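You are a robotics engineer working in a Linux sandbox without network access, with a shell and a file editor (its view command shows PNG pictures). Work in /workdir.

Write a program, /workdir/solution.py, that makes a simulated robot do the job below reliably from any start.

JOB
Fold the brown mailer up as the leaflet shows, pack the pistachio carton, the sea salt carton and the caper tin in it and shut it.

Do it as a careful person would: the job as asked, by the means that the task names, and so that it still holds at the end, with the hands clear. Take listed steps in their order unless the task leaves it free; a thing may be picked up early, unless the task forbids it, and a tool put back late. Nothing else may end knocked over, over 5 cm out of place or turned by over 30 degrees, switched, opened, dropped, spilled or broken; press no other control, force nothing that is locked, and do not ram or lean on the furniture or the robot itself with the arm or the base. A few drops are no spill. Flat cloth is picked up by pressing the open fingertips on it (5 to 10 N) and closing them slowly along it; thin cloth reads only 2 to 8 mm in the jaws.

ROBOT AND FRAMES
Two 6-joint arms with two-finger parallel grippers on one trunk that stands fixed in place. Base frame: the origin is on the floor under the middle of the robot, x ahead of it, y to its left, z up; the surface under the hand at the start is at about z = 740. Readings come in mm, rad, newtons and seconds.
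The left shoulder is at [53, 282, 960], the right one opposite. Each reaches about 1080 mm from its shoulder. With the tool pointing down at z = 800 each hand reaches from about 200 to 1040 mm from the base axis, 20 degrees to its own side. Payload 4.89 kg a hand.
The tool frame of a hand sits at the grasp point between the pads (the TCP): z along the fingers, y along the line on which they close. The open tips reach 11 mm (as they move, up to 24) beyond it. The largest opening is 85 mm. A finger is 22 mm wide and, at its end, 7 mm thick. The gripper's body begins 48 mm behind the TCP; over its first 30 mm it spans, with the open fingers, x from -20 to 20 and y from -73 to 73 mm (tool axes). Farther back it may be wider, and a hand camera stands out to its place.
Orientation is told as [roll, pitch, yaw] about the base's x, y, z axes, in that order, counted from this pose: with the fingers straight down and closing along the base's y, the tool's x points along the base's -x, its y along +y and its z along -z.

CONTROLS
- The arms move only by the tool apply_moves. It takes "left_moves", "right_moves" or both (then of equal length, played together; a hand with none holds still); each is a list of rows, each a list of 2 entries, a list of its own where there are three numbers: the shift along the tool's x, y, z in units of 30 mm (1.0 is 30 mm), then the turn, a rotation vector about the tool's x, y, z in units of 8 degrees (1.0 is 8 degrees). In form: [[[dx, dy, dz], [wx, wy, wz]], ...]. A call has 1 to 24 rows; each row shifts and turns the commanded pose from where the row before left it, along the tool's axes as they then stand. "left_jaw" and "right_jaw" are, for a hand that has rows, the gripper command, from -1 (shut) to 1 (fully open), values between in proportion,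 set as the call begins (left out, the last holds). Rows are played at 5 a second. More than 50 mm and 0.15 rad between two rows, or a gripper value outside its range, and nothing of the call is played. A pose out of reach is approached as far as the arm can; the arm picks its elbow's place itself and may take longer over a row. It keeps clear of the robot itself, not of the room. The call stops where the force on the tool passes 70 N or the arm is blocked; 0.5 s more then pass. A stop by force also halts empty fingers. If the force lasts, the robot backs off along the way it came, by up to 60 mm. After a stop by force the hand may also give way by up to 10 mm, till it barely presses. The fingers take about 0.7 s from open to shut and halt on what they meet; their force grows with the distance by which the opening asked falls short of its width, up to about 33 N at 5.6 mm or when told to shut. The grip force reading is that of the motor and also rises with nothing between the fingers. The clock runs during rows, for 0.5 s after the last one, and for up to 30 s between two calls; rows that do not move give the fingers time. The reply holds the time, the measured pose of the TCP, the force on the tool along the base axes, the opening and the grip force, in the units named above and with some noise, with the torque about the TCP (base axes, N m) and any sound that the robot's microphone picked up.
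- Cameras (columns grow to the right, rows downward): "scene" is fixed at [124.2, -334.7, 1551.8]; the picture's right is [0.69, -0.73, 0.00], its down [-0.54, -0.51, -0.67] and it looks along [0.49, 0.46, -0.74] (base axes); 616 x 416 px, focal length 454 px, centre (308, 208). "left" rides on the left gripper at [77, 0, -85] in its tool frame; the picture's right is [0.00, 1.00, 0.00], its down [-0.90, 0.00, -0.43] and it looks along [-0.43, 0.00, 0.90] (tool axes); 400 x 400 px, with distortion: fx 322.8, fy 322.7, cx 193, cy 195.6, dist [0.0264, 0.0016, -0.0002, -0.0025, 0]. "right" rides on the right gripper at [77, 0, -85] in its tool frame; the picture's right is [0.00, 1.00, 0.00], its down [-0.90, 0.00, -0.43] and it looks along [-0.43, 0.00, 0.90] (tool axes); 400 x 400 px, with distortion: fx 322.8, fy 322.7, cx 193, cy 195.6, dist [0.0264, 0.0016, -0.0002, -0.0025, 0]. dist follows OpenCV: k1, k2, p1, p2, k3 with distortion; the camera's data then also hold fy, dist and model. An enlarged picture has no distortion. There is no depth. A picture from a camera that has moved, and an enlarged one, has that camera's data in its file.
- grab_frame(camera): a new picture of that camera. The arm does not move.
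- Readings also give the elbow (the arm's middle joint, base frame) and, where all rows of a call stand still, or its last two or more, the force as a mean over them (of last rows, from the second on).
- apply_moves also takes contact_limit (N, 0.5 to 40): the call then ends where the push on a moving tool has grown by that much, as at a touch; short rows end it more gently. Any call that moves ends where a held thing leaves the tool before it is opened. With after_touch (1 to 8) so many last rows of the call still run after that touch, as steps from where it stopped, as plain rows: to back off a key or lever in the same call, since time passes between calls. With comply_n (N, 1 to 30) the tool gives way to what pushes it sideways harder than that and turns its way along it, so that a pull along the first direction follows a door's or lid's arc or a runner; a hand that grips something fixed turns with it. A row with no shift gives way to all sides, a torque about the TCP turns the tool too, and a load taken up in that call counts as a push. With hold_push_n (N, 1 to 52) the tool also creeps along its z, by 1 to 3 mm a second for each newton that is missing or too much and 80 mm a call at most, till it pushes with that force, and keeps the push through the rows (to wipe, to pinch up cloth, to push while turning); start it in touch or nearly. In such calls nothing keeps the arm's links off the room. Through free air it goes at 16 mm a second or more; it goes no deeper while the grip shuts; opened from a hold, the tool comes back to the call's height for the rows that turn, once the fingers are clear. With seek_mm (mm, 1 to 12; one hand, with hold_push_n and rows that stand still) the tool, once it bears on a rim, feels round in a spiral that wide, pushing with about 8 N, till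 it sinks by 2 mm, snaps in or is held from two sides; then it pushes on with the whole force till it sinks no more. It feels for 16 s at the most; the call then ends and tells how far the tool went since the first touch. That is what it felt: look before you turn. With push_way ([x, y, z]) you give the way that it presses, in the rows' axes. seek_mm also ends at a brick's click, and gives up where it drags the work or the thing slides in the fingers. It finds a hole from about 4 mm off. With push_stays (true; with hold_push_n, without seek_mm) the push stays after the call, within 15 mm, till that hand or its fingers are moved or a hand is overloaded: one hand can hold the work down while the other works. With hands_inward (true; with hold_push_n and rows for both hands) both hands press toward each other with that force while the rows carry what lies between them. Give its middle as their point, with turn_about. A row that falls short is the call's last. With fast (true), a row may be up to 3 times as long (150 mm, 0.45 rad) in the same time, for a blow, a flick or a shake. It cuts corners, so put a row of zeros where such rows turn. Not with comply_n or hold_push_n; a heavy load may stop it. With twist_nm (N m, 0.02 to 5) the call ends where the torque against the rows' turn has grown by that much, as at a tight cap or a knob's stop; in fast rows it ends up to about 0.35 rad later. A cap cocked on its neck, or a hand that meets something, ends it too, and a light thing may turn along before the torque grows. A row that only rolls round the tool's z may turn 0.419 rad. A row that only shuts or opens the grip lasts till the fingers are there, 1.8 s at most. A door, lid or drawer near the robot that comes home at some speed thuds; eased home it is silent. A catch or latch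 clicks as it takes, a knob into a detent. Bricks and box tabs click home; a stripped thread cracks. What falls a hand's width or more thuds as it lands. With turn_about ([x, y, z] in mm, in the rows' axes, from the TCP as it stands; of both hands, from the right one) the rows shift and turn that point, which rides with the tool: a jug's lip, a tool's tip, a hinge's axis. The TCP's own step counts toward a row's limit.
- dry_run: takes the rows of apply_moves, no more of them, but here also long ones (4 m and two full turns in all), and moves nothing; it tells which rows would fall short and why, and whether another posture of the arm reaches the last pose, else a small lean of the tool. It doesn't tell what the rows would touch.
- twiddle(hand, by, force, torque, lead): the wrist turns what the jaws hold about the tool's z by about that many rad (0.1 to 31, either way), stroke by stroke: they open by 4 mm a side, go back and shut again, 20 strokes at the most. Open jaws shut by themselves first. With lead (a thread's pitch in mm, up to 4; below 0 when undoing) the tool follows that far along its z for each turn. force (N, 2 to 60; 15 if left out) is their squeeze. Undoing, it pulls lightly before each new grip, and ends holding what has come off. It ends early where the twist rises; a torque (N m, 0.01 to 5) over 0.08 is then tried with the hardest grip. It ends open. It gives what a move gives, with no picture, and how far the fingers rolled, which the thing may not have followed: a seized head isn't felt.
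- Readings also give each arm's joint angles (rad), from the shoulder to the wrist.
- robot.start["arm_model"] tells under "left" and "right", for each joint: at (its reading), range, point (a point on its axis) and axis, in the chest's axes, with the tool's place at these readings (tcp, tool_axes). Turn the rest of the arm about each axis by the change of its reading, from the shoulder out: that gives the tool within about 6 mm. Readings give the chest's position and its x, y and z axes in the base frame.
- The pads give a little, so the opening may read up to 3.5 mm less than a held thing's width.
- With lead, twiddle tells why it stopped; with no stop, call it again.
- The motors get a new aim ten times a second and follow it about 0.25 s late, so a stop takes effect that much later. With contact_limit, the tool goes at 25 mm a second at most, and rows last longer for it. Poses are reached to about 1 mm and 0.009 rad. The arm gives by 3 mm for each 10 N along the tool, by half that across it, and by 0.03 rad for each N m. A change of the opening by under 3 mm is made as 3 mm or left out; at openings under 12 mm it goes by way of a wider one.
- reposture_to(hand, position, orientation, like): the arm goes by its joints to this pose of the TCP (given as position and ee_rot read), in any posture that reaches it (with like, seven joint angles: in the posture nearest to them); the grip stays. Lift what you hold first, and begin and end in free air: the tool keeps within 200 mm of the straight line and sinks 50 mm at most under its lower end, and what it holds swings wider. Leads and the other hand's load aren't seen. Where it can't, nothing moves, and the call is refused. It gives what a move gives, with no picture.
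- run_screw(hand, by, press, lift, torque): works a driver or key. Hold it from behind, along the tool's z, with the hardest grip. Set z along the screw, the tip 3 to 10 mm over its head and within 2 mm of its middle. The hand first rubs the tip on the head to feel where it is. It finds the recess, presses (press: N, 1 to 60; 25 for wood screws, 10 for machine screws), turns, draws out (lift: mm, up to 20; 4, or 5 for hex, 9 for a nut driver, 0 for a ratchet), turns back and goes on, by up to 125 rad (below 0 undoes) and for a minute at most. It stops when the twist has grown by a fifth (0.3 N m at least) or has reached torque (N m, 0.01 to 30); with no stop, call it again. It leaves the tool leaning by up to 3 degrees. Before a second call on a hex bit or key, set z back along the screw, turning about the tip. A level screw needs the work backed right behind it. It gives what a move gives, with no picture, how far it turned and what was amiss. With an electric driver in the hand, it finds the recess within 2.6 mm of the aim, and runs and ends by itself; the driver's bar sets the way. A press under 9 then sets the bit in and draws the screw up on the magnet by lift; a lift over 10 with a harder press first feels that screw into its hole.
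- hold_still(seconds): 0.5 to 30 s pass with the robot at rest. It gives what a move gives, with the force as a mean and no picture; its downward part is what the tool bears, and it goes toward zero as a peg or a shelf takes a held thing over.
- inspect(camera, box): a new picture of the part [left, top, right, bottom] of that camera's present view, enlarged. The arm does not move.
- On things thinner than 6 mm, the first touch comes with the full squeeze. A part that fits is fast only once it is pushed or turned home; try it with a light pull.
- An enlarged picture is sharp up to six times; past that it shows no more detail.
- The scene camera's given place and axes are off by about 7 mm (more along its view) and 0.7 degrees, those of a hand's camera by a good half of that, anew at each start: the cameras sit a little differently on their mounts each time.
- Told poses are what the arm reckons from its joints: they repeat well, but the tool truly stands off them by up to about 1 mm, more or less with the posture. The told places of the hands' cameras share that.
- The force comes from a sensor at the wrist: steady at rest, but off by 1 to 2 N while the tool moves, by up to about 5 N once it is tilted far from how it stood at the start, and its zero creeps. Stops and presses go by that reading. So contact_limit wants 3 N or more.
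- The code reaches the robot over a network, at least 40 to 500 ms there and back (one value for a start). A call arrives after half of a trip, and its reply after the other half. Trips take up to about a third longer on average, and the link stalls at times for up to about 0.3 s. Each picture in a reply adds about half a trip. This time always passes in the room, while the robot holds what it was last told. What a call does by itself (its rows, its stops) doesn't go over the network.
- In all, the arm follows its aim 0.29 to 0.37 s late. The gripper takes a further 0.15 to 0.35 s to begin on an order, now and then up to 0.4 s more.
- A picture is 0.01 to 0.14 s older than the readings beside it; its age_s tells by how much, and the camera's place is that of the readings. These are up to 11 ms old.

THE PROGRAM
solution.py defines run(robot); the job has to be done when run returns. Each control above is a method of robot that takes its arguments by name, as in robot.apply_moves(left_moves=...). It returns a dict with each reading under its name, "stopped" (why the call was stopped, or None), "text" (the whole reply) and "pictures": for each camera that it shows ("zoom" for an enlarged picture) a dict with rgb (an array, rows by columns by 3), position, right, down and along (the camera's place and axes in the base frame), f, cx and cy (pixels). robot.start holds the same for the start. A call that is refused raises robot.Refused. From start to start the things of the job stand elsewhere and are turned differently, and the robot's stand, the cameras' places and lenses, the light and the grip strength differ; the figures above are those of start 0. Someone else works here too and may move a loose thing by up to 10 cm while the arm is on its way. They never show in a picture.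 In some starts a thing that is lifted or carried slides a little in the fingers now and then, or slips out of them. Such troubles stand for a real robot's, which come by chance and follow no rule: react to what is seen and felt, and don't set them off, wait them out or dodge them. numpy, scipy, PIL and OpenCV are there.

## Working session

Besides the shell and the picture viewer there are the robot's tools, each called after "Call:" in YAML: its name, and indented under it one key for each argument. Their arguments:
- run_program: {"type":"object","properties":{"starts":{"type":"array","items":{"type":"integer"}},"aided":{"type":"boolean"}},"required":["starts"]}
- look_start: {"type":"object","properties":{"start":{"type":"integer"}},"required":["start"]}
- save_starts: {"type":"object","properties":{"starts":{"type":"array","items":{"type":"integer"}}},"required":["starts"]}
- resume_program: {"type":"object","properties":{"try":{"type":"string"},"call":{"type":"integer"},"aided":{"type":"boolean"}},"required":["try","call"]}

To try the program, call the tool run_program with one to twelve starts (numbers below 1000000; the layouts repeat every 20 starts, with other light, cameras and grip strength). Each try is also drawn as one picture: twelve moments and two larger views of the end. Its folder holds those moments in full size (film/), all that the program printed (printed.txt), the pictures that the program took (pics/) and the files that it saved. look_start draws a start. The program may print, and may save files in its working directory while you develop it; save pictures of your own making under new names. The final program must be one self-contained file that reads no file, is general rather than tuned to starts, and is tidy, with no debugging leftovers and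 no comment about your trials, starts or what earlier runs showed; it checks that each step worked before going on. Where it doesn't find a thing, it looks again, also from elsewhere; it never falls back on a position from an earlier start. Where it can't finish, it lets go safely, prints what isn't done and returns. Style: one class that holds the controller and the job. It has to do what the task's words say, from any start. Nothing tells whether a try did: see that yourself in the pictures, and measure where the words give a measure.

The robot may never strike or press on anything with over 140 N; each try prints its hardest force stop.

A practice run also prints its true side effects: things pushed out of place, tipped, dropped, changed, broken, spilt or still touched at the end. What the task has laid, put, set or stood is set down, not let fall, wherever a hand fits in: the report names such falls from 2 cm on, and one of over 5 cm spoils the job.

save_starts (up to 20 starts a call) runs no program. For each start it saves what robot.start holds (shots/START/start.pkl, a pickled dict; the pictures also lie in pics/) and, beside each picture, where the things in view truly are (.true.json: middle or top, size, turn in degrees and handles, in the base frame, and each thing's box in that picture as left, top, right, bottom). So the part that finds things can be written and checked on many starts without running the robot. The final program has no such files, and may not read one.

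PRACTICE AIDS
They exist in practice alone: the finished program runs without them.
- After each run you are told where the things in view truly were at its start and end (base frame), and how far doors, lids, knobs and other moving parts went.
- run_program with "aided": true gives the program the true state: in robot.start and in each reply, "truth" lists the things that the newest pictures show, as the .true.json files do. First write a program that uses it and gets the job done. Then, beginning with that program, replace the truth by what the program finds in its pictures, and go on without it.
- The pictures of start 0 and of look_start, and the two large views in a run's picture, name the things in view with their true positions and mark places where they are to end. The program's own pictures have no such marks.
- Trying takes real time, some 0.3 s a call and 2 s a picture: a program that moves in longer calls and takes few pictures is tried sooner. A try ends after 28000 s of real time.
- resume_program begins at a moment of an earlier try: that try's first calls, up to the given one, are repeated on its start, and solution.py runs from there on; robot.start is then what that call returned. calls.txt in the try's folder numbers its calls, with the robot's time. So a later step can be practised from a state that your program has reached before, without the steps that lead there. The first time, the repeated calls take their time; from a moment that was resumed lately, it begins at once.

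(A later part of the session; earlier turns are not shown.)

```bash
cd /workdir && cat dev/sim.py
```

```text
"""Rough local stand-in for the robot, built from measurements; only for designing motions."""
import numpy as np, mujoco, pickle, cv2, copy
from scipy.spatial.transform import Rotation as Rot
DOWN=np.diag([-1.,1.,-1.]); T=2.6
ARM=pickle.load(open('/workdir/shots/0/start.pkl','rb'))['arm_model']; CH=np.array([0,0,960.])
def rv(a,q): return cv2.Rodrigues(np.array(a,float)*q)[0]
def fk(h,q):
    m=ARM[h]; R=np.eye(3); t=np.zeros(3); P=[];A=[]
    for i in range(7):
        p=np.array(m['point'][i])+CH; a=np.array(m['axis'][i]); P.append(R@p+t); A.append(R@a)
        if i!=2:
            Q=rv(a,q[i]-m['at'][i]); t=R@(p-Q@p)+t; R=R@Q
    return R@(np.array(m['tcp'])+CH)+t,R@np.array(m['tool_axes']).T,np.array(P),np.array(A)
def ik(h,q,p,R):
    q=q.copy()
    for it in range(30):
        p0,R0,P,A=fk(h,q); e=np.r_[(p-p0)/300,cv2.Rodrigues(R@R0.T)[0].ravel()]
        J=np.vstack([np.cross(A,p0-P).T/300,A.T])
        if np.abs(e).max()<3e-4: break
        d=J.T@np.linalg.solve(J@J.T+1e-4*np.eye(6),e); q+=d/max(1,np.abs(d).max()/.3)
    return q,np.abs(e).max()
def caps(h,q):
    p,R,P,A=fk(h,q); n=P[1]-P[0]; n/=np.linalg.norm(n); z=R[:,2]
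    el=P[3]+n*((P[1]-P[3])@n); w=(P[6]-(P[6]-P[5])@z*z); u=(w-P[5])/np.linalg.norm(w-P[5])
    return [('base',P[0]-[0,0,100],P[0]+[0,0,20],62),('sho',P[1]-100*n,P[1]+20*n,62),('up',P[1],el,52),('elb',el+10*n,el-110*n,57),('fore',P[3],P[4],42),
            ('w1',P[4]-25*n,P[4]+120*n,43),('w2',P[5]-20*u,P[5]+105*u,43),('w3',w-25*z,w+70*z,43)]
def mir(poly): return [(-x,y) for x,y in poly[::-1]]
def sym(poly): return poly+mir(poly)
def panels():
    L=[('',None,None,None,sym([(103,-63.7),(103,63.7)]),0),
       ('front wall','',(0,-64),(-1,0),sym([(101.2,-132.3),(101.2,-64.3)]),200),
       ('back wall','',(0,64),(1,0),sym([(101.2,64.3),(101.2,132.3)]),200),
       ('lid','back wall',(0,132),(1,0),sym([(93,132.3),(93,257)]),184),
       ('tuck flap','lid',(0,256.5),(1,0),sym([(87.7,257),(87.7,299),(82,311.5),(74.5,317),(66,318.5)]),175)]
    for n,s in(('left',-1),('right',1)):
        f=(lambda p:p) if s>0 else mir
        ear=[(100.2,67.3),(157,67.3),(160.7,71),(160.7,114),(136,127.8),(100.2,130)]
        L+=[(n+' back ear','back wall',(s*99.9,98),(0,-s),f(ear),63),(n+' front ear','front wall',(s*99.9,-98),(0,-s),f([(x,-y) for x,y in ear]),63),
            (n+' lid wing','lid',(s*91.8,193),(0,-s),f([(92.1,135.3),(102.5,136.5),(114,141),(123,147.7),(133,158.5),(142.5,171.5),(151.3,186.5),(151.3,228.5),(92.1,250)]),115),
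            (n+' outer wall','',(s*103.3,0),(0,-s),f([(103.6,-64),(171.2,-65.5),(171.2,65.5),(103.6,64)]),128),
            (n+' wall top',n+' outer wall',(s*171.2,0),(0,-s),f([(171.3,-61.3),(177.9,-61.3),(177.9,61.3),(171.3,61.3)]),122),
            (n+' inner wall',n+' wall top',(s*178,0),(0,-s),f([(178.1,-61.3),(244.2,-58),(244.2,58),(178.1,61.3)]),122)]
    return L
def S(v,k=1e-3): return ' '.join(f'{x*k:.6g}' for x in np.ravel(v))
def reach(g): return -32.9+np.sqrt(57.15**2-(g/2-5.5)**2)
GOODS={'pistachio carton':((95,50,22),.05),'sea salt carton':((75,45,20),.04),'caper tin':((52,52,20),.035)}
def build(mp,board,leaf,mu):
    L=panels(); assets=''
    def body(n):
        nonlocal assets
        _,par,piv,ax,poly,ln=[l for l in L if l[0]==n][0]; nm='m_'+n.replace(' ','_')
        assets+=f'<mesh name="{nm}" vertex="{S([(x,y,z) for x,y in poly for z in(-T/2,T/2)])}"/>'
        s=f'<body name="{nm}" '+(f'pos="{S([mp[0],mp[1],740+T/2])}" euler="0 0 {mp[2]}" gravcomp=".97"><freejoint name="{nm}"/><inertial pos="0 0 0" mass=".4" diaginertia=".002 .002 .003"/>' if par is None else f'><joint name="{nm}" pos="{S([*piv,0])}" axis="{ax[0]} {ax[1]} 0" damping="{ln*2e-5}" armature="2e-5" frictionloss="{ln*2e-5}" '+('range="-120 178"' if 'top' not in n else 'range="-120 178"')+'/>')
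        lo,hi=np.min(poly,0),np.max(poly,0); ty=f'type="box" pos="{S([*(lo+hi)/2,0])}" size="{S([*(hi-lo)/2,T/2])}"' if len(poly)==4 and 'inner' not in n else f'type="mesh" mesh="{nm}"'
        s+=f'<geom name="{nm}" {ty} density="180" friction="{mu[0]}" rgba=".8 .62 .38 1"/>'
        if 'inner' in n:
            for y in(-34,34): s+=f'<geom name="{nm}_tab{y}" type="box" pos="{S([(1 if "right" in n else -1)*245,y,0])}" size=".003 .013 .0013" contype="0" conaffinity="2" density="180" rgba=".6 .45 .3 1"/>'
        return s+''.join(body(l[0]) for l in L if l[1]==n)+'</body>'
    w=body(''); eq=''; act=''
    def hull(name,pts,hx): 
        nonlocal assets
        assets+=f'<mesh name="{name}" vertex="{S([(x,y,z) for y,z in pts for x in(-hx,hx)])}"/>'; return f'type="mesh" mesh="{name}"'
    for h in('left','right'):
        G=lambda n,s,f=mu[2]:f'<geom name="{h}_{n}" {s} mass="0" contype="2" conaffinity="1" priority="1" friction="{f}" rgba="{".3 .3 .5" if h=="left" else ".5 .3 .3"} 1"/>'
        B=lambda p,z:f'type="box" pos="{S(p)}" size="{S(z)}"'
        s=f'<body name="{h}" gravcomp="1"><freejoint name="{h}"/><inertial pos="0 0 0" mass="1" diaginertia=".009 .009 .009"/>'
        s+=G('palm',hull(h+'palm',[(-17,-48),(17,-48),(40,-80),(-40,-80),(-38,-104),(38,-104)],19))+G('cyl',f'type="cylinder" pos="0 0 -.15" size=".0385 .047"')
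        s+=G('block',B([-43,0,-102],[13,22,19]))+G('cam',B([81,0,-100],[13,14,13])+' euler="0 -25.6 0"')+G('stalk','type="capsule" fromto=".036 0 -.122 .072 0 -.106" size=".006"')
        for k in(-1,1):
            f='a' if k<0 else 'b'
            s+=f'<body name="{h}{f}" gravcomp="1"><inertial pos="0 0 0" mass=".08" diaginertia="1e-5 1e-5 1e-5"/><joint name="{h}{f}" type="slide" axis="0 {k} 0" damping="150" armature="1"/><joint name="{h}{f}z" type="slide" axis="0 0 1" damping="400" armature="3"/>'
            s+=G('pad'+f,hull(h+f+'p',[(0,-13.5),(0,23.7),(k*.3,24),(k*4,24),(k*4,-13.5)],10.6),mu[1])+G('tip'+f,hull(h+f+'t',[(k*.5,-13.5),(k*.5,23.8),(k*4.3,23.8),(k*7,21),(k*7,-13.5)],11))
            s+=G('back'+f,hull(h+f+'b',[(k*5,17),(k*11,17),(k*12.5,14),(k*12.5,-15),(k*5,-15)],8))+G('knuck'+f,hull(h+f+'k',[(k*1,-14),(k*13,-14),(k*29,-20),(k*33,-26),(k*28,-32),(k*2,-26)],13.5))+'</body>'
            s+=G('link'+f,B([0,0,0],[15,7,33]))+G('inl'+f,B([0,0,0],[19,6,28]))
            act+=f'<position name="{h}{f}" joint="{h}{f}" kp="11800" forcerange="-33 33"/><position name="{h}{f}z" joint="{h}{f}z" kp="40000"/>'
        w+=s+f'</body><body name="{h}m" mocap="true"/>'
        eq+=f'<weld body1="{h}m" body2="{h}" relpose="0 0 0 1 0 0 0" solref="-1350 -130" solimp=".5 .5 .001" torquescale="2"/><joint joint1="{h}a" joint2="{h}b" solref=".004 1"/>'
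        for n,a,b,r in caps(h,np.array(ARM[h]['at'])):
            w+=f'<body name="{h}A{n}" mocap="true"><geom name="{h}_{n}" type="capsule" size="{r/1e3} {np.linalg.norm(a-b)/2e3}" contype="0" conaffinity="0" rgba=".55 .7 .85 1"/></body>'
    c,s_=np.cos(np.radians(board[2])),np.sin(np.radians(board[2]))
    for (n,(sz,ms)),o in zip(GOODS.items(),(-80,0,85)):
        g=f'type="cylinder" size=".026 .01" rgba=".9 .8 .2 1"' if 'tin' in n else f'type="box" size="{S(sz,5e-4)}" rgba="{".3 .7 .2" if "pist" in n else ".2 .4 .8"} 1"'
        w+=f'<body name="{n}" pos="{S([board[0]-s_*o,board[1]+c*o,748+sz[2]/2])}" euler="0 0 {board[2]}"><freejoint/><geom name="{n}" {g} mass="{ms}" friction="{mu[0]}"/></body>'
    return f'''<mujoco><option timestep=".002" integrator="implicitfast" cone="elliptic" impratio="10"><flag multiccd="enable"/></option><default><geom solref=".006 1" solimp=".97 .995 .001"/></default><asset>{assets}</asset><worldbody>
    <geom name="table" type="plane" pos=".62 0 .74" size=".41 .9 .01" friction="{mu[0]}" rgba=".9 .9 .9 1"/><geom name="beam" type="box" pos=".06 0 .765" size=".1 .56 .032" rgba=".3 .3 .3 1"/>
    <geom name="board" type="box" pos="{S([board[0],board[1],744])}" euler="0 0 {board[2]}" size=".07 .13 .004" rgba=".7 .2 .2 1" friction=".4"/>
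    <body pos="{S([leaf[0],leaf[1],740])}" euler="0 0 {leaf[2]}"><geom name="leaflet" type="box" pos="0 -.02 .133" euler="-30 0 0" size=".21 .003 .153" rgba="1 1 .9 1"/></body>
    {w}</worldbody><equality>{eq}</equality><actuator>{act}</actuator></mujoco>'''
class Sim:
    class Refused(Exception): pass
    text=''
    def __init__(s,mp=(430,280,-90),board=(524,-150,-117),leaf=(860,270,-95),mu=(.39,.65,.42),stiff=1.,keep=.585,seed=0,noise=.5):
        s.m=m=mujoco.MjModel.from_xml_string(build(mp,board,leaf,mu)); s.d=d=mujoco.MjData(m); s.keep=keep; s.stiff=stiff; s.noise=noise
        L=[l for l in panels() if l[1] is not None]; s.names=[l[0] for l in L]; s.len=np.array([l[5] for l in L])
        s.j=np.array([m.joint('m_'+n.replace(' ','_')).id for n in s.names]); s.qa=m.jnt_qposadr[s.j]
        s.st=st=dict(rest=np.zeros(len(L)),mx=np.zeros(len(L)),q={},cmd={},jaw={},jt={},lock={'left':0,'right':0},calls=0,off={},rng=np.random.default_rng(seed),extra=0.)
        for h in('left','right'):
            st['q'][h]=np.array(ARM[h]['at']); p,R,_,_=fk(h,st['q'][h]); R=DOWN.copy(); st['cmd'][h]=(p,R); st['jaw'][h]=st['jt'][h]=85.; st['off'][h]=np.zeros(3)
            d.joint(h).qpos=np.r_[p/1e3,Rot.from_matrix(R).as_quat(scalar_first=True)]; s.setm(h,p,R); s.setjaw(h)
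            for f in 'ab': d.joint(h+f).qpos=.0425; d.joint(h+f+'z').qpos=(reach(85)-24)/1e3
        s.gn=[m.geom(i).name for i in range(m.ngeom)]; s.near={}; s.touch={}; s.film=[]; s.filming=0; s.fmax={'left':0,'right':0}; s.rows=0
        ids=lambda h,ns:[m.geom(h+'_'+n).id for n in ns]
        hand=['palm','cyl','block','cam','linka','linkb','knucka','knuckb','tipa','tipb']; arm=['fore','w1','w2','w3']; s.pairs=[]
        for a in ids('left',hand+arm+['up','sho','elb']):
            for b in ids('right',hand+arm+['up','elb']): s.pairs.append(('LR',a,b))
        for h in('left','right'):
            for a in ids(h,['cyl','block','cam','w1','w2','w3','linka','linkb']):
                for b in ids(h,['base','sho','up'])+[m.geom('beam').id]: s.pairs.append((h[0]+'body',a,b))
                for b in ['table','leaflet']+list(GOODS): s.pairs.append((h[0]+b[:5],a,m.geom(b).id))
            for a in ids(h,['cam','block','cyl']): s.pairs.append((h[0]+'self',a,m.geom(h+'_fore').id))
            for a in ids(h,arm+['cam','block','cyl']):
                for b in range(m.ngeom):
                    if s.gn[b].startswith('m_'): s.pairs.append((h[0]+'card',a,b))
        m.bvh_aabb[:,3:]+=.25
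        s.advance(.2); s.arms(); s.start=s.reply(); s.start['pictures']=s.grab_frame('scene')['pictures']
    def save(s): return pickle.dumps((s.st,s.d.qpos,s.d.qvel,s.d.ctrl,s.d.mocap_pos,s.d.mocap_quat,s.d.time))
    def load(s,b):
        s.st,s.d.qpos[:],s.d.qvel[:],s.d.ctrl[:],s.d.mocap_pos[:],s.d.mocap_quat[:],s.d.time=pickle.loads(b)
        for h in('left','right'): s.setjaw(h)
        s.advance(.05); s.start=s.reply()
    def setm(s,h,p,R):
        i=s.m.body(h+'m').mocapid[0]; s.d.mocap_pos[i]=p/1e3; q=np.zeros(4); mujoco.mju_mat2Quat(q,np.ascontiguousarray(R).ravel()); s.d.mocap_quat[i]=q
    def setjaw(s,h):
        g=s.st['jaw'][h]; ga=max(g,s.gap(h)) if s.d.time else g; dz=reach(max(ga,0))-24
        for f,k in(('a',-1),('b',1)):
            s.d.actuator(h+f).ctrl=g/2e3; s.d.actuator(h+f+'z').ctrl=dz/1e3; u=max(ga,0)/85
            for n,a,b in(('link',(ga/2+25,-25+dz),(55+14*u-8*u*u,-63-23*u)),('inl',(ga/2+7.5,-19+dz),(13,-76))):
                G=s.m.geom(h+'_'+n+f); G.pos=[0,k*(a[0]+b[0])/2e3,(a[1]+b[1])/2e3]; an=-k*np.arctan2(a[0]-b[0],a[1]-b[1]); G.quat=[np.cos(an/2),np.sin(an/2),0,0]; s.m.geom_sameframe[G.id]=0
        s.m.opt.disableflags|=int(mujoco.mjtDisableBit.mjDSBL_MIDPHASE)
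    def gap(s,h): return float(s.d.joint(h+'a').qpos[0]+s.d.joint(h+'b').qpos[0])*1e3
    def crease(s,dt):
        st=s.st; th=np.degrees(s.d.qpos[s.qa]); st['mx']=mx=np.maximum(st['mx'],np.abs(th)); band=12.8+(1-s.keep)*np.maximum(mx-12.8,0)
        r=np.clip(st['rest'],th-band,th+band); e=th-r; r+=np.sign(e)*np.maximum(np.abs(e)-.8*band,0)*dt/16; st['rest']=r
        k=s.stiff*s.len/200*(.18+.09*np.exp(-np.maximum(mx-13,0)/30))/np.radians(band); r=r.copy()
        for h,sg in(('left',-1),('right',1)):
            if not st['lock'][h]:
                b=s.d.body(f'm_{h}_inner_wall'); B=s.d.body('m_'); p=B.xmat.reshape(3,3).T@(b.xpos+b.xmat.reshape(3,3)@[sg*.2465,0,0]-B.xpos)*1e3
                if abs(sg*p[0]-97.3)<1.8 and p[2]<2: st['lock'][h]=1; s.text='click'
            else:
                for n in(' outer wall',' wall top',' inner wall'): i=s.names.index(h+n); k[i]=5; r[i]=90
        s.m.jnt_stiffness[s.j]=k; s.m.qpos_spring[s.qa]=np.radians(r)
    def advance(s,t,paths=None):
        n=int(round(t/.01)); st=s.st
        for i in range(n):
            for h in('left','right'):
                if paths and h in paths:
                    p,R,q,w=paths[h]; u=(i+1)/n; s.setm(h,p+(q-p)*u,R@rv(w,u))
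                if st['jaw'][h]!=st['jt'][h]: st['jaw'][h]+=np.clip(st['jt'][h]-st['jaw'][h],-1.2,1.2); s.setjaw(h)
            s.crease(.01); mujoco.mj_step(s.m,s.d,5)
    def force(s,h):
        F=np.zeros(3); f=np.zeros(6)
        for i,c in enumerate(s.d.contact):
            a,b=s.gn[c.geom1],s.gn[c.geom2]
            for x,y,sg in((a,b,-1),(b,a,1)):
                if x.startswith(h+'_'):
                    mujoco.mj_contactForce(s.m,s.d,i,f); F+=sg*c.frame.reshape(3,3).T@f[:3]
                    if f[0]>.05: k=x[0]+'.'+x.split('_')[1].rstrip('ab')+'>'+y.replace('m_','').replace('left','L').replace('right','R'); s.touch[k]=max(s.touch.get(k,0),f[0])
        return F
    def pull(s,h): return (s.d.body(h).xpos-s.d.body(h+'m').xpos)*1e3/.38
    def arms(s):
        for h in('left','right'):
            q0=s.st['q'][h]; q,e=ik(h,q0,*s.st['cmd'][h]); s.st['q'][h]=q; lo,hi=np.array(ARM[h]['range']).T; mg=np.minimum(q-lo,hi-q); mg[2]=9
            for k,v,w in((h[0]+'lim',np.degrees(mg.min()),f'j{mg.argmin()}'),(h[0]+'sing',np.degrees(np.arcsin(abs(np.sin(q[5])))),''),(h[0]+'IK',-e*300 if e>1e-3 else 99,'')):
                if v<s.near.get(k,(1e9,))[0]: s.near[k]=(v,w,s.st['calls'])
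            for n,a,b,r in caps(h,q):
                i=s.m.body(h+'A'+n).mocapid[0]; s.d.mocap_pos[i]=(a+b)/2e3; Q=np.zeros(4); mujoco.mju_quatZ2Vec(Q,b-a); s.d.mocap_quat[i]=Q
            s.force(h); s.fmax[h]=max(s.fmax[h],np.linalg.norm(s.force(h)))
        mujoco.mj_kinematics(s.m,s.d)
        for k,a,b in s.pairs:
            if s.m.geom_rbound[b] and np.linalg.norm(s.d.geom_xpos[a]-s.d.geom_xpos[b])>s.m.geom_rbound[a]+s.m.geom_rbound[b]+.06: continue
            v=mujoco.mj_geomDistance(s.m,s.d,a,b,.06,None)*1e3
            if v<s.near.get(k,(1e9,))[0] and v!=0: s.near[k]=(v,s.gn[a].split('_')[-1]+'/'+s.gn[b].split('_',1)[-1],s.st['calls'])
    def apply_moves(s,left_moves=None,right_moves=None,left_jaw=None,right_jaw=None,fast=False,contact_limit=None):
        F0={h:s.pull(h) for h in('left','right')}; st=s.st; st['calls']+=1; mv={h:r for h,r in(('left',left_moves),('right',right_moves)) if r}; n=len(next(iter(mv.values()))); assert n<=24
        for h,j in(('left',left_jaw),('right',right_jaw)):
            if j is not None: assert -1<=j<=1 and h in mv; st['jt'][h]=(j+1)*42.5 if j>-1 else (-3. if s.gap(h)>-9 else 0)
        for i in range(n):
            paths={}
            for h,rows in mv.items():
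                p,R=st['cmd'][h]; dp=np.array(rows[i][0])*30; w=np.radians(np.array(rows[i][1])*8); k=3 if fast else 1
                assert np.linalg.norm(dp)<=50*k and np.linalg.norm(w)<=.15*k
                st['cmd'][h]=(p+R@dp,R@rv(w,1)); o=st['off'][h]
                if np.linalg.norm(dp)>1: st['off'][h]=.9*o+.44*s.noise*st['rng'].normal(size=3)*[1,1,.5]
                paths[h]=(p+o,R,p+R@dp+st['off'][h],w)
            s.advance(.2,paths); s.arms(); s.rows+=1
            if s.filming and s.rows%s.filming==0: s.shot()
            for h,rows in mv.items():
                if np.abs(rows[i]).max()>1e-6 and (min(np.linalg.norm(s.pull(h)),np.linalg.norm(s.force(h)))>100 or contact_limit and min(np.linalg.norm(s.pull(h)-F0[h]),np.linalg.norm(s.force(h)))>contact_limit):
                    for g in mv: b=s.d.body(g); st['cmd'][g]=(b.xpos*1e3,b.xmat.reshape(3,3).copy()); st['off'][g]=np.zeros(3); s.setm(g,*st['cmd'][g])
                    s.advance(.4); return {**s.reply(),'stopped':f'force on {h}'}
        s.advance(.4); st['extra']+=.6; return s.reply()
    def hold_still(s,seconds):
        s.st['calls']+=1; s.advance(.3); s.st['extra']+=seconds+.3
        for i in range(int(seconds*4)): s.crease(.25)
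        return s.reply()
    def dry_run(s,**k):
        (h,rows),=k.items(); h=h[:-6]; p,R=s.st['cmd'][h]; q=s.st['q'][h]; ok=True; lo,hi=np.array(ARM[h]['range']).T
        for d,w in rows:
            for u in np.linspace(0,1,12)[1:]:
                P,Q=p+R@np.array(d)*30*u,R@rv(np.radians(np.array(w)*8),u); q,e=ik(h,q,P,Q); ok&=e<1e-3 and bool(np.all(np.delete((q>lo)&(q<hi),2)))
            p,R=P,Q; W=p-260*R[:,2]; ok&=np.hypot(W[0]-60,abs(W[1]-(420 if h=='left' else -420)))>285-(p[2]-770)*.4
        return {'text':'every row is in reach' if ok else 'would fall short'}
    def grab_frame(s,camera):
        if camera=='scene': o=np.array([124.2,-334.7,1551.8]); A=np.array([[.6856,-.728,0],[-.5406,-.5091,-.6698],[.4876,.4592,-.7426]]); f,W,H=454,616,416
        else:
            b=s.d.body(camera); R=b.xmat.reshape(3,3); o=b.xpos*1e3+R@[77,0,-85]; A=np.array([[0,1,0],[-.9018,0,-.4321],[-.4321,0,.9018]])@R.T; f,W,H=322,400,400
        im=np.full((H*2,W*2,3),(200,197,190),'u1'); L=[]
        for i,n in enumerate(s.gn):
            if n.startswith('m_') or n in GOODS or n=='board':
                ty=s.m.geom_type[i]; z=s.m.geom_size[i]
                if ty==7: j=s.m.geom_dataid[i]; V=s.m.mesh_vert[s.m.mesh_vertadr[j]:][:s.m.mesh_vertnum[j]]
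                elif ty==6: V=np.array([(a,b,c) for a in(-1,1) for b in(-1,1) for c in(-1,1)])*z
                else: V=np.array([(.024*np.cos(a),.024*np.sin(a),.01) for a in np.arange(0,6.28,.2)])
                V=((V@s.d.geom_xmat[i].reshape(3,3).T+s.d.geom_xpos[i])*1e3-o)@A.T; F=V[V[:,2]>10]; B=V[V[:,2]<=10]
                if len(F)==0: continue
                V=np.array(list(F)+[a+(b-a)*(a[2]-10)/(a[2]-b[2]) for a in F for b in B])
                col={'p':(150,197,103),'s':(100,140,197),'c':(228,198,87),'b':(150,70,62),'m':(200,168,128)}[n[0]]
                L.append((-1e4 if n=='board' else -9e3 if n=='m_' else -np.linalg.norm(V.mean(0))+(0 if n[0]!='m' or 'outer' in n or 'inner' in n or 'top' in n or n=='m_lid' else -500),cv2.convexHull(np.rint(((V[:,:2]/V[:,2:]*f+[W/2,H/2])*2+.5)*16).astype('i4')),col))
        for _,P,c in sorted(L,key=lambda l:l[0]): cv2.fillConvexPoly(im,P,c,shift=4)
        return {'pictures':{camera:dict(rgb=cv2.resize(im,(W,H),interpolation=cv2.INTER_AREA),position=o,right=A[0],down=A[1],along=A[2],f=f,cx=W/2,cy=H/2)}}
    def truth(s):
        def X(b): b=s.d.body(b); M=np.eye(4); M[:3,:3]=b.xmat.reshape(3,3); M[:3,3]=b.xpos*1e3; return M
        return X('m_'),dict(zip(s.names,np.degrees(s.d.qpos[s.qa]))),{n:X(n) for n in GOODS}
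    def reply(s):
        t,s.text=s.text,''; r={'stopped':None,'text':t,'time_s':round(s.d.time+s.st['extra'],1),'pictures':{},'arm_model':ARM,'chest position':CH.tolist(),'chest axes':np.eye(3).tolist()}
        for h in('left','right'):
            b=s.d.body(h); r[h+'_position']=(b.xpos*1e3).tolist(); r[h+'_ee_rot']=Rot.from_matrix(b.xmat.reshape(3,3)@DOWN).as_euler('xyz').tolist()
            r[h+'_wrist_force']=s.pull(h).tolist(); r[h+'_finger_gap']=max(0,s.gap(h)); r[h+'_joint angles']=s.st['q'][h].tolist()
        return r
    def report(s,tag=''):
        M,a,_=s.truth(); e=Rot.from_matrix(M[:3,:3]).as_euler('xyz',degrees=True)
        ab=lambda n:''.join(w[0] for w in n.split()) if n!='lid' else n
        old=getattr(s,'olda',{}); s.olda={n:(v if abs(v-old.get(n,0))>1.5 else old.get(n,0)) for n,v in a.items()}; mm=np.r_[M[:3,3],e]; om=getattr(s,'oldm',mm*0); mv=np.abs(mm-om).max()>.8
        if mv: s.oldm=mm
        lim=lambda k:45 if 'body' in k else 25 if k=='LR' else 12
        print(f"{tag} t={s.reply()['time_s']:.0f} #{s.st['calls']}",f'M={mm}' if mv else '',' '.join(f'{ab(n)}={v:.0f}({x:.0f})' for (n,v),x in zip(a.items(),s.st['mx']) if abs(v-old.get(n,0))>1.5),'Fmax',[round(float(v)) for v in s.fmax.values()],
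          ' '.join(f'{k}={v[0]:.0f}[{v[1]}@{v[2]}]' for k,v in sorted(s.near.items()) if v[0]<lim(k)),
          ' '.join(f'{k}:{v:.0f}' for k,v in s.touch.items() if k[2:5] not in('pad','tip','bac'))); s.near={}; s.touch={}; s.fmax={'left':0,'right':0}
    view=((0,0,70),-60,30,330)
    def shot(s,view=None,W=330,H=270,tag=''):
        c,az,el,span=view or s.view; M=s.truth()[0]; yaw=np.arctan2(M[1,0],M[0,0]); Rz=rv([0,0,1],yaw); c=(M[:3,3]+Rz@np.array(c))/1e3; az,el=np.radians([az,el])
        f=-Rz@np.array([np.cos(az)*np.cos(el),np.sin(az)*np.cos(el),np.sin(el)]); r=np.cross(f,[0,0,1]); r/=np.linalg.norm(r); dn=np.cross(f,r); D=2.5
        u,v=np.meshgrid(np.arange(W)-W/2,np.arange(H)-H/2); k=span/1e3/W/D; V=f+u[...,None]*k*r+v[...,None]*k*dn
        for i,n in enumerate(s.gn): s.m.geom_group[i]=1 if span<800 and (n in('beam','leaflet') or n.split('_')[-1] in('base','sho','up','elb','fore','w1','w2')) else 0
        g=np.zeros(W*H,'i4'); t=np.zeros(W*H); N=np.zeros(W*H*3)
        mujoco.mj_multiRay(s.m,s.d,c-f*D,V.ravel(),np.array([1,0,0,0,0,0],'u1'),1,-1,g,t,N,W*H,10.)
        N=N.reshape(-1,3); l=-f+[0,0,.8]+.5*r; l/=np.linalg.norm(l); im=(s.m.geom_rgba[g,:3]*(.45+.55*np.abs(N@l))[:,None]); im[g<0]=1; im=im.reshape(H,W,3); g=g.reshape(H,W)
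        im[1:][g[1:]!=g[:-1]]*=.55; im[:,1:][g[:,1:]!=g[:,:-1]]*=.55; im=np.ascontiguousarray((im[...,::-1]*255).astype('u1'))
        cv2.putText(im,f"{s.st['calls']} {tag}",(3,12),0,.4,(0,0,200)); s.film.append(im)
    def write(s,f='/workdir/tmp/a.png',cols=4,most=12):
        F=s.film
        if len(F)>most: F=[F[int(round(i))] for i in np.linspace(0,len(F)-1,most)]
        if not F: return
        cols=min(cols,len(F)); F=F+[F[0]*0]*(-len(F)%cols); cv2.imwrite(f,np.vstack([np.hstack(F[i:i+cols]) for i in range(0,len(F),cols)]))
```

```bash
cd /workdir && cat dev/see.py; cat dev/vt.py
```

```text
    # ---------------------------------------------------------------- seeing

    @staticmethod
    def trace(corners, thickness):
        """Spots along a convex outline, each with three more: along the rim, outward, and on the upper face."""
        corners = np.c_[corners, np.zeros(len(corners))]
        spots = []
        for a, b in zip(corners, np.roll(corners, -1, 0)):
            length = np.linalg.norm(b - a)
            outward = np.cross((b - a) / length, (0, 0, 1))
            outward *= np.sign(outward @ (a - corners.mean(0)))
            offsets = np.array([(0, 0, 0), (b - a) / length, outward, (0, 0, thickness / 2)])
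            shares = np.linspace(0.01, 0.99, int(length / 6) + 2)
            spots += [a + (b - a) * share + offsets for share in shares]
        return np.array(spots)

    def draw_up(self):
        """Parts of each thing, as name: (parent, point on the crease or height of a root, axis of the crease, rim)."""
        blank = {}
        for name, (parent, y, half) in MIDDLE_PANELS.items():
            rim = self.trace(half + [(-x, y) for x, y in half[::-1]], CARD)
            blank[name] = (parent, np.array((0, y)) if parent else CARD / 2, np.array((np.sign(y), 0)), rim)
        for (hand, side), (name, (parent, x, corners)) in product(SIDE.items(), SIDE_PANELS.items()):
            parent = parent if parent in MIDDLE_PANELS else f"{hand} {parent}"
            rim = self.trace(np.array(corners) * (side, 1), CARD)
            blank[f"{hand} {name}"] = (parent, np.array((side * x, 0)), np.array((0, -side)), rim)
        parts = {"mailer": blank}
        for name, ((x, y, z), _, _) in GOODS.items():
            if x == y:  # Only the tin's label keeps its colour; the metal mirrors what is around it.
                around = np.arange(0, 360, 15)
                level, rim = z, self.trace(np.c_[cos(around), sin(around)] * (x / 2 - 2), 0)
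            else:
                level, rim = z / 2, self.trace(np.array([(x, -y), (x, y), (-x, y), (-x, -y)]) / 2, z)
            parts[name] = {name: (None, level, None, rim)}
        return parts

    def rims(self, thing, values):
        """The rims of a thing's parts in the base frame."""
        poses = {}
        for name, (parent, crease, axis, rim) in self.parts[thing].items():
            if parent is None:
                poses[name] = self.place(values) @ shift(z=crease)
            else:
                poses[name] = poses[parent] @ shift(*crease) @ turn(*axis * values[name]) @ shift(*-crease)
        return [carry(poses[name], part[3]) for name, part in self.parts[thing].items()]

    @staticmethod
    def project(view, points, mount=None):
        """Columns, rows and depths of points; `mount` tells how the camera sits off its given place."""
        mount = view["mount"] if mount is None else mount
        local = carry(np.linalg.inv(view["pose"] @ shift(*mount[:3]) @ turn(*mount[3:])), points)
        return view["centre"] + view["focal"] * local[..., :2] / np.maximum(local[..., 2:], 10), local[..., 2]

    def cover(self, view, solids, scale=1):
        """Mask of what convex solids cover in a picture."""
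        mask = np.zeros(view["seen"][::scale, ::scale].shape, np.uint8)
        pixels, depth = self.project(view, np.concatenate(solids))
        pixels, cuts = np.rint(pixels * 16 / scale).astype(np.int32), np.cumsum([len(solid) for solid in solids])
        for spots, ahead in zip(np.split(pixels, cuts), np.split(depth > 10, cuts)):
            if ahead.any():
                cv2.fillConvexPoly(mask, cv2.convexHull(spots[ahead]), 1, shift=4)
        return mask

    def silhouette(self, view, rims, scale=1):
        return self.cover(view, [np.r_[rim[:, 3], 2 * rim[:, 0] - rim[:, 3]] for rim in rims], scale)

    def gripper_solids(self, hand, whole):
        gap = self.state[hand + "_finger_gap"]
        tip, inner = self.tip_reach(gap), gap / 2 - 4
        boxes = [((-60, 48), (-48, 48), (-45, -330)), ((40, 102), (-20, 20), (-80, -130))] if whole else []
        for way in (-1, 1):
            boxes += [((-16, 16), (way * inner, way * (inner + 21)), (tip + 5, tip - 40)),
                      ((-22, 22), (way * inner, way * 78), (tip - 35, -90))]
        return [carry(self.measured(hand), list(product(*box))) for box in boxes]

    def view(self, camera, picture=None):
        """A picture with its camera, the pixels that count, and how much each looks like each thing (0 to 1)."""
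        picture = picture or self.robot.grab_frame(camera=camera)["pictures"][camera]
        focal, centre = (picture["f"], picture.get("fy", picture["f"])), (picture["cx"], picture["cy"])
        lens = np.array([(focal[0], 0, centre[0]), (0, focal[1], centre[1]), (0, 0, 1)])
        rgb = cv2.undistort(np.asarray(picture["rgb"], np.float32), lens, np.array(picture.get("dist", np.zeros(5))))
        light = np.log(cv2.GaussianBlur(rgb, (0, 0), 0.7) + 4)
        red, yellow = light[..., 0] - light[..., 1], light[..., 1] - light[..., 2]
        pale = (rgb[..., 1] > 110) & (abs(yellow - 0.04) < 0.12) & (abs(red) < 0.15)
        if camera not in self.white and pale.mean() > 0.1:
            self.white[camera] = np.median(red[pale]), np.median(yellow[pale])
        white = self.white.get(camera, (0.03, 0.06))
        red, yellow = red - white[0], yellow - white[1]
        looks = {"pistachio carton": np.minimum(-red / 0.22, yellow / 0.25),
                 "sea salt carton": np.minimum(-yellow / 0.36, 1 - red / 0.2),
                 "caper tin": np.minimum((yellow - 1.5 * np.maximum(red, 0)) / 0.6, 1 + red / 0.15)}
        looks = {name: np.clip(look, 0, 1) for name, look in looks.items()}
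        looks["mailer"] = np.where(np.max(list(looks.values()), 0) > 0.5, 0.5, np.clip(yellow / 0.22, -0.3, 4))
        pose = np.eye(4)
        pose[:3] = np.column_stack([picture[key] for key in ("right", "down", "along", "position")])
        view = {"camera": camera, "pose": pose, "mount": self.mounts[camera], "focal": np.array(focal),
                "centre": np.array(centre), "looks": looks, "seen": rgb.max(2) > 18}
        rows, columns = np.indices(red.shape)
        rays = np.dstack([(columns - centre[0]) / focal[0], (rows - centre[1]) / focal[1], np.ones(red.shape)]) @ pose[:3, :3].T
        view["ground"] = pose[:2, 3] + rays[..., :2] * (pose[2, 3] - TABLE) / np.maximum(-rays[..., 2:], 1e-3)
        hands = [solid for hand in HANDS for solid in self.gripper_solids(hand, hand != camera)]
        on_table = np.all((view["ground"] > TABLE_AREA[0]) & (view["ground"] < TABLE_AREA[1]), 2)
        view["seen"] &= on_table & (self.cover(view, hands) == 0)
        view["seen"] = np.pad(view["seen"][4:-4, 4:-4], 4)
        return view

    def overlap(self, thing, views, values, scale=4):
        """How much more of the thing's colour than of others its silhouette covers."""
        rims, total = self.rims(thing, values), 0
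        for view in views:
            votes = (np.clip(view["looks"][thing][::scale, ::scale], 0.2, 0.9) - 0.55) * view["seen"][::scale, ::scale]
            total += np.sum(votes * self.silhouette(view, rims, scale))
        return total * scale ** 2

    def climb(self, thing, views, values, steps):
        """Shifts and turns a thing by ever smaller steps while its overlap grows; returns overlap and values."""
        best = self.overlap(thing, views, values)
        for step in steps:
            before = -np.inf
            while best > before:
                before = best
                for key, way in product(PLACE, (-1, 1)):
                    trial = {**values, key: values[key] + way * step * (0.4 if key == "yaw" else 1)}
                    score = self.overlap(thing, views, trial)
                    if score > best:
                        best, values = score, trial
        return best, values

    def match_edges(self, thing, view, rims, reach):
        """Seeks the thing's edge across its silhouette: which spots, their normals, the edge's offset along these."""
        pixels, depth = self.project(view, np.concatenate(rims))
        spot, along, outward, upward = (pixels[:, i] - (i > 0) * pixels[:, 0] for i in range(4))
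        normal = along[:, ::-1] * (1, -1) / np.maximum(np.linalg.norm(along, axis=1, keepdims=True), 1e-9)
        normal *= np.sign(np.sum(normal * outward, 1, keepdims=True))
        spot = spot + upward * np.sign(np.sum(normal * upward, 1, keepdims=True))

        def across(picture, offsets):
            where = (spot[:, None] + normal[:, None] * np.reshape(offsets, (-1, 1))).astype(np.float32)
            return cv2.remap(picture.astype(np.float32), where, None, cv2.INTER_LINEAR)

        free = across(self.silhouette(view, rims), (2.5, 4, 6)).max(1) < 0.3
        shown = free & (across(view["seen"], (-5, 0, 5)).min(1) > 0.99) & (depth[:, 0] > 40)
        offsets = np.arange(-reach, reach + 0.1, 0.25)
        look = view["looks"][thing]
        drop = sum(across(look, offsets - d) - across(look, offsets + d) for d in (1, 2, 3)) / 3
        peak = np.argmax(np.tanh(1.5 * drop) + 0.3 * drop - 0.01 * abs(offsets), 1)
        found = (drop[np.arange(len(peak)), peak] > 0.4) & (abs(offsets[peak]) < reach)
        return shown, shown & found, normal, np.sum(normal * spot, 1) + offsets[peak]

    def refine(self, thing, views, values, slack, calibrate=False):
        """Fits the values named in `slack` (with how far each may be off) to the edges in the pictures.

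        Returns them and the share of the silhouette along which an edge was found.
        """
        cameras = sorted({view["camera"] for view in views}) if calibrate else []
        spread = np.r_[list(slack.values()), (3, 3, 3, 0.4, 0.4, 0.4) * len(cameras)]

        def unpack(offsets):
            offsets = offsets * spread
            mounts = dict(zip(cameras, offsets[len(slack):].reshape(-1, 6)))
            return {**values, **{key: values[key] + offset for key, offset in zip(slack, offsets)}}, mounts

        def misses(offsets, matches):
            trial, mounts = unpack(offsets)
            spots, errors = np.concatenate(self.rims(thing, trial)), [2 * offsets]
            for view, (_, used, normal, edge) in zip(views, matches):
                pixels = self.project(view, spots[used][:, ::3], mounts.get(view["camera"]))[0]
                middle, face = np.sum(pixels * normal[used, None], 2).T
                errors.append(middle + abs(face - middle) - edge[used])
            return np.concatenate(errors)

        offsets, fitted = np.zeros(len(spread)), values
        for reach in (12, 7, 4, 3):
            matches = [self.match_edges(thing, view, self.rims(thing, fitted), reach) for view in views]
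            offsets = least_squares(misses, offsets, args=(matches,), loss="cauchy", f_scale=reach / 4, max_nfev=12).x
            fitted, mounts = unpack(offsets)
            for camera, mount in mounts.items():
                self.mounts[camera][:] = mount
        shown, used = np.sum([self.match_edges(thing, view, self.rims(thing, fitted), 3)[:2] for view in views], (0, 2))
        return fitted, used / max(shown, 25)

    def search(self, thing, views, values):
        """Tries the thing, at all headings, wherever its colour shows; returns the best place."""
        spots = np.concatenate([view["ground"][view["seen"] & (view["looks"][thing] > 0.7)] for view in views])
        if len(spots) < 20:
            return values
        seeds = [{**values, "x": x, "y": y, "yaw": yaw} for yaw in range(0, 360, 30)
                 for x, y in [np.median(spots, 0), *spots[len(spots) // 16::len(spots) // 8]]]
        seeds.sort(key=lambda seed: -self.overlap(thing, views, seed))
        seeds = [values, *{seed["yaw"]: seed for seed in seeds[::-1]}.values()]
        rough = sorted((self.climb(thing, views, seed, (30, 15)) for seed in seeds), key=lambda pair: -pair[0])
        return max((self.climb(thing, views, seed, (8, 4)) for _, seed in rough[:4]), key=lambda pair: pair[0])[1]

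import pickle,time,sys
src=open('/workdir/dev/head.py').read()+'''
class V:
    def __init__(self):
        self.parts=self.draw_up(); self.white={}; self.mounts={c:np.zeros(6) for c in HANDS+('scene',)}; self.state={h+'_finger_gap':85 for h in HANDS}
    def measured(self,h): return self.P[h]
    @staticmethod
    def tip_reach(gap): return np.sqrt(57.15 ** 2 - (gap / 2 - 5.5) ** 2) - 32.9
'''+open('/workdir/dev/see.py').read()
exec(src); np.set_printoptions(precision=2,suppress=True,linewidth=200)
def over(v,view,pic,thing,val,size=400):
    lens=np.array([(view['focal'][0],0,view['centre'][0]),(0,view['focal'][1],view['centre'][1]),(0,0,1)])
    im=cv2.undistort(np.asarray(pic['rgb'])[...,::-1].copy(),lens,np.array(pic.get('dist',np.zeros(5)))); im[~view['seen']]//=2
    k=size/im.shape[1]; im=cv2.resize(im,None,fx=k,fy=k,interpolation=cv2.INTER_AREA if k<1 else cv2.INTER_CUBIC)
    R=v.rims(thing,val); sh,us,n,e=v.match_edges(thing,view,R,3); P,d=v.project(view,np.concatenate(R)[:,0])
    for p,a,b,dd in zip(P,sh,us,d):
        if dd>10: cv2.circle(im,tuple(int(x) for x in np.rint((p+.5)*k-.5)),1 if a else 0,(0,200,0) if b else (0,0,255) if a else (255,0,0),-1)
    return im
PIV={'back wall':(0,64),'front wall':(0,-64),'left outer wall':(-103.3,0),'right outer wall':(103.3,0)}
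FLAT={'back wall':(0,98),'lid':(0,194.5),'front wall':(0,-98),'tuck flap':(0,287.3)}; ROOT={'lid':'back wall','tuck flap':'back wall'}
for sn,sg in(('left',-1),('right',1)):
    for n,(x,y,r) in {'back ear':(128.7,96.8,'back wall'),'front ear':(128.7,-96.8,'front wall'),'outer wall':(137.4,0,0),'wall top':(174.8,0,0),'inner wall':(211.6,0,0),'lid wing':(117.3,195.3,'back wall')}.items():
        FLAT[sn+' '+n]=(sg*x,y); ROOT[sn+' '+n]=r or sn+' outer wall'
def tframe(c):
    A=[0j]; B=[complex(*c['']['centre'][:2])]
    for n,p in PIV.items():
        if n in c: A.append(complex(*p)); B.append(complex(*c[n]['pivot'][:2]))
    for n,p in FLAT.items():
        r=ROOT.get(n,n)
        if n in c and r in c and abs(c[r]['now'])<2 and abs(c[n]['now'])<2: A.append(complex(*p)); B.append(complex(*c[n]['centre'][:2]))
    A=np.array(A);B=np.array(B); a=np.angle(np.sum((B-B.mean())*np.conj(A-A.mean()))) if len(A)>2 else np.radians(c['']['yaw']); o=B.mean()-A.mean()*np.exp(1j*a)
    return np.array([o.real,o.imag,np.degrees(a)])
```

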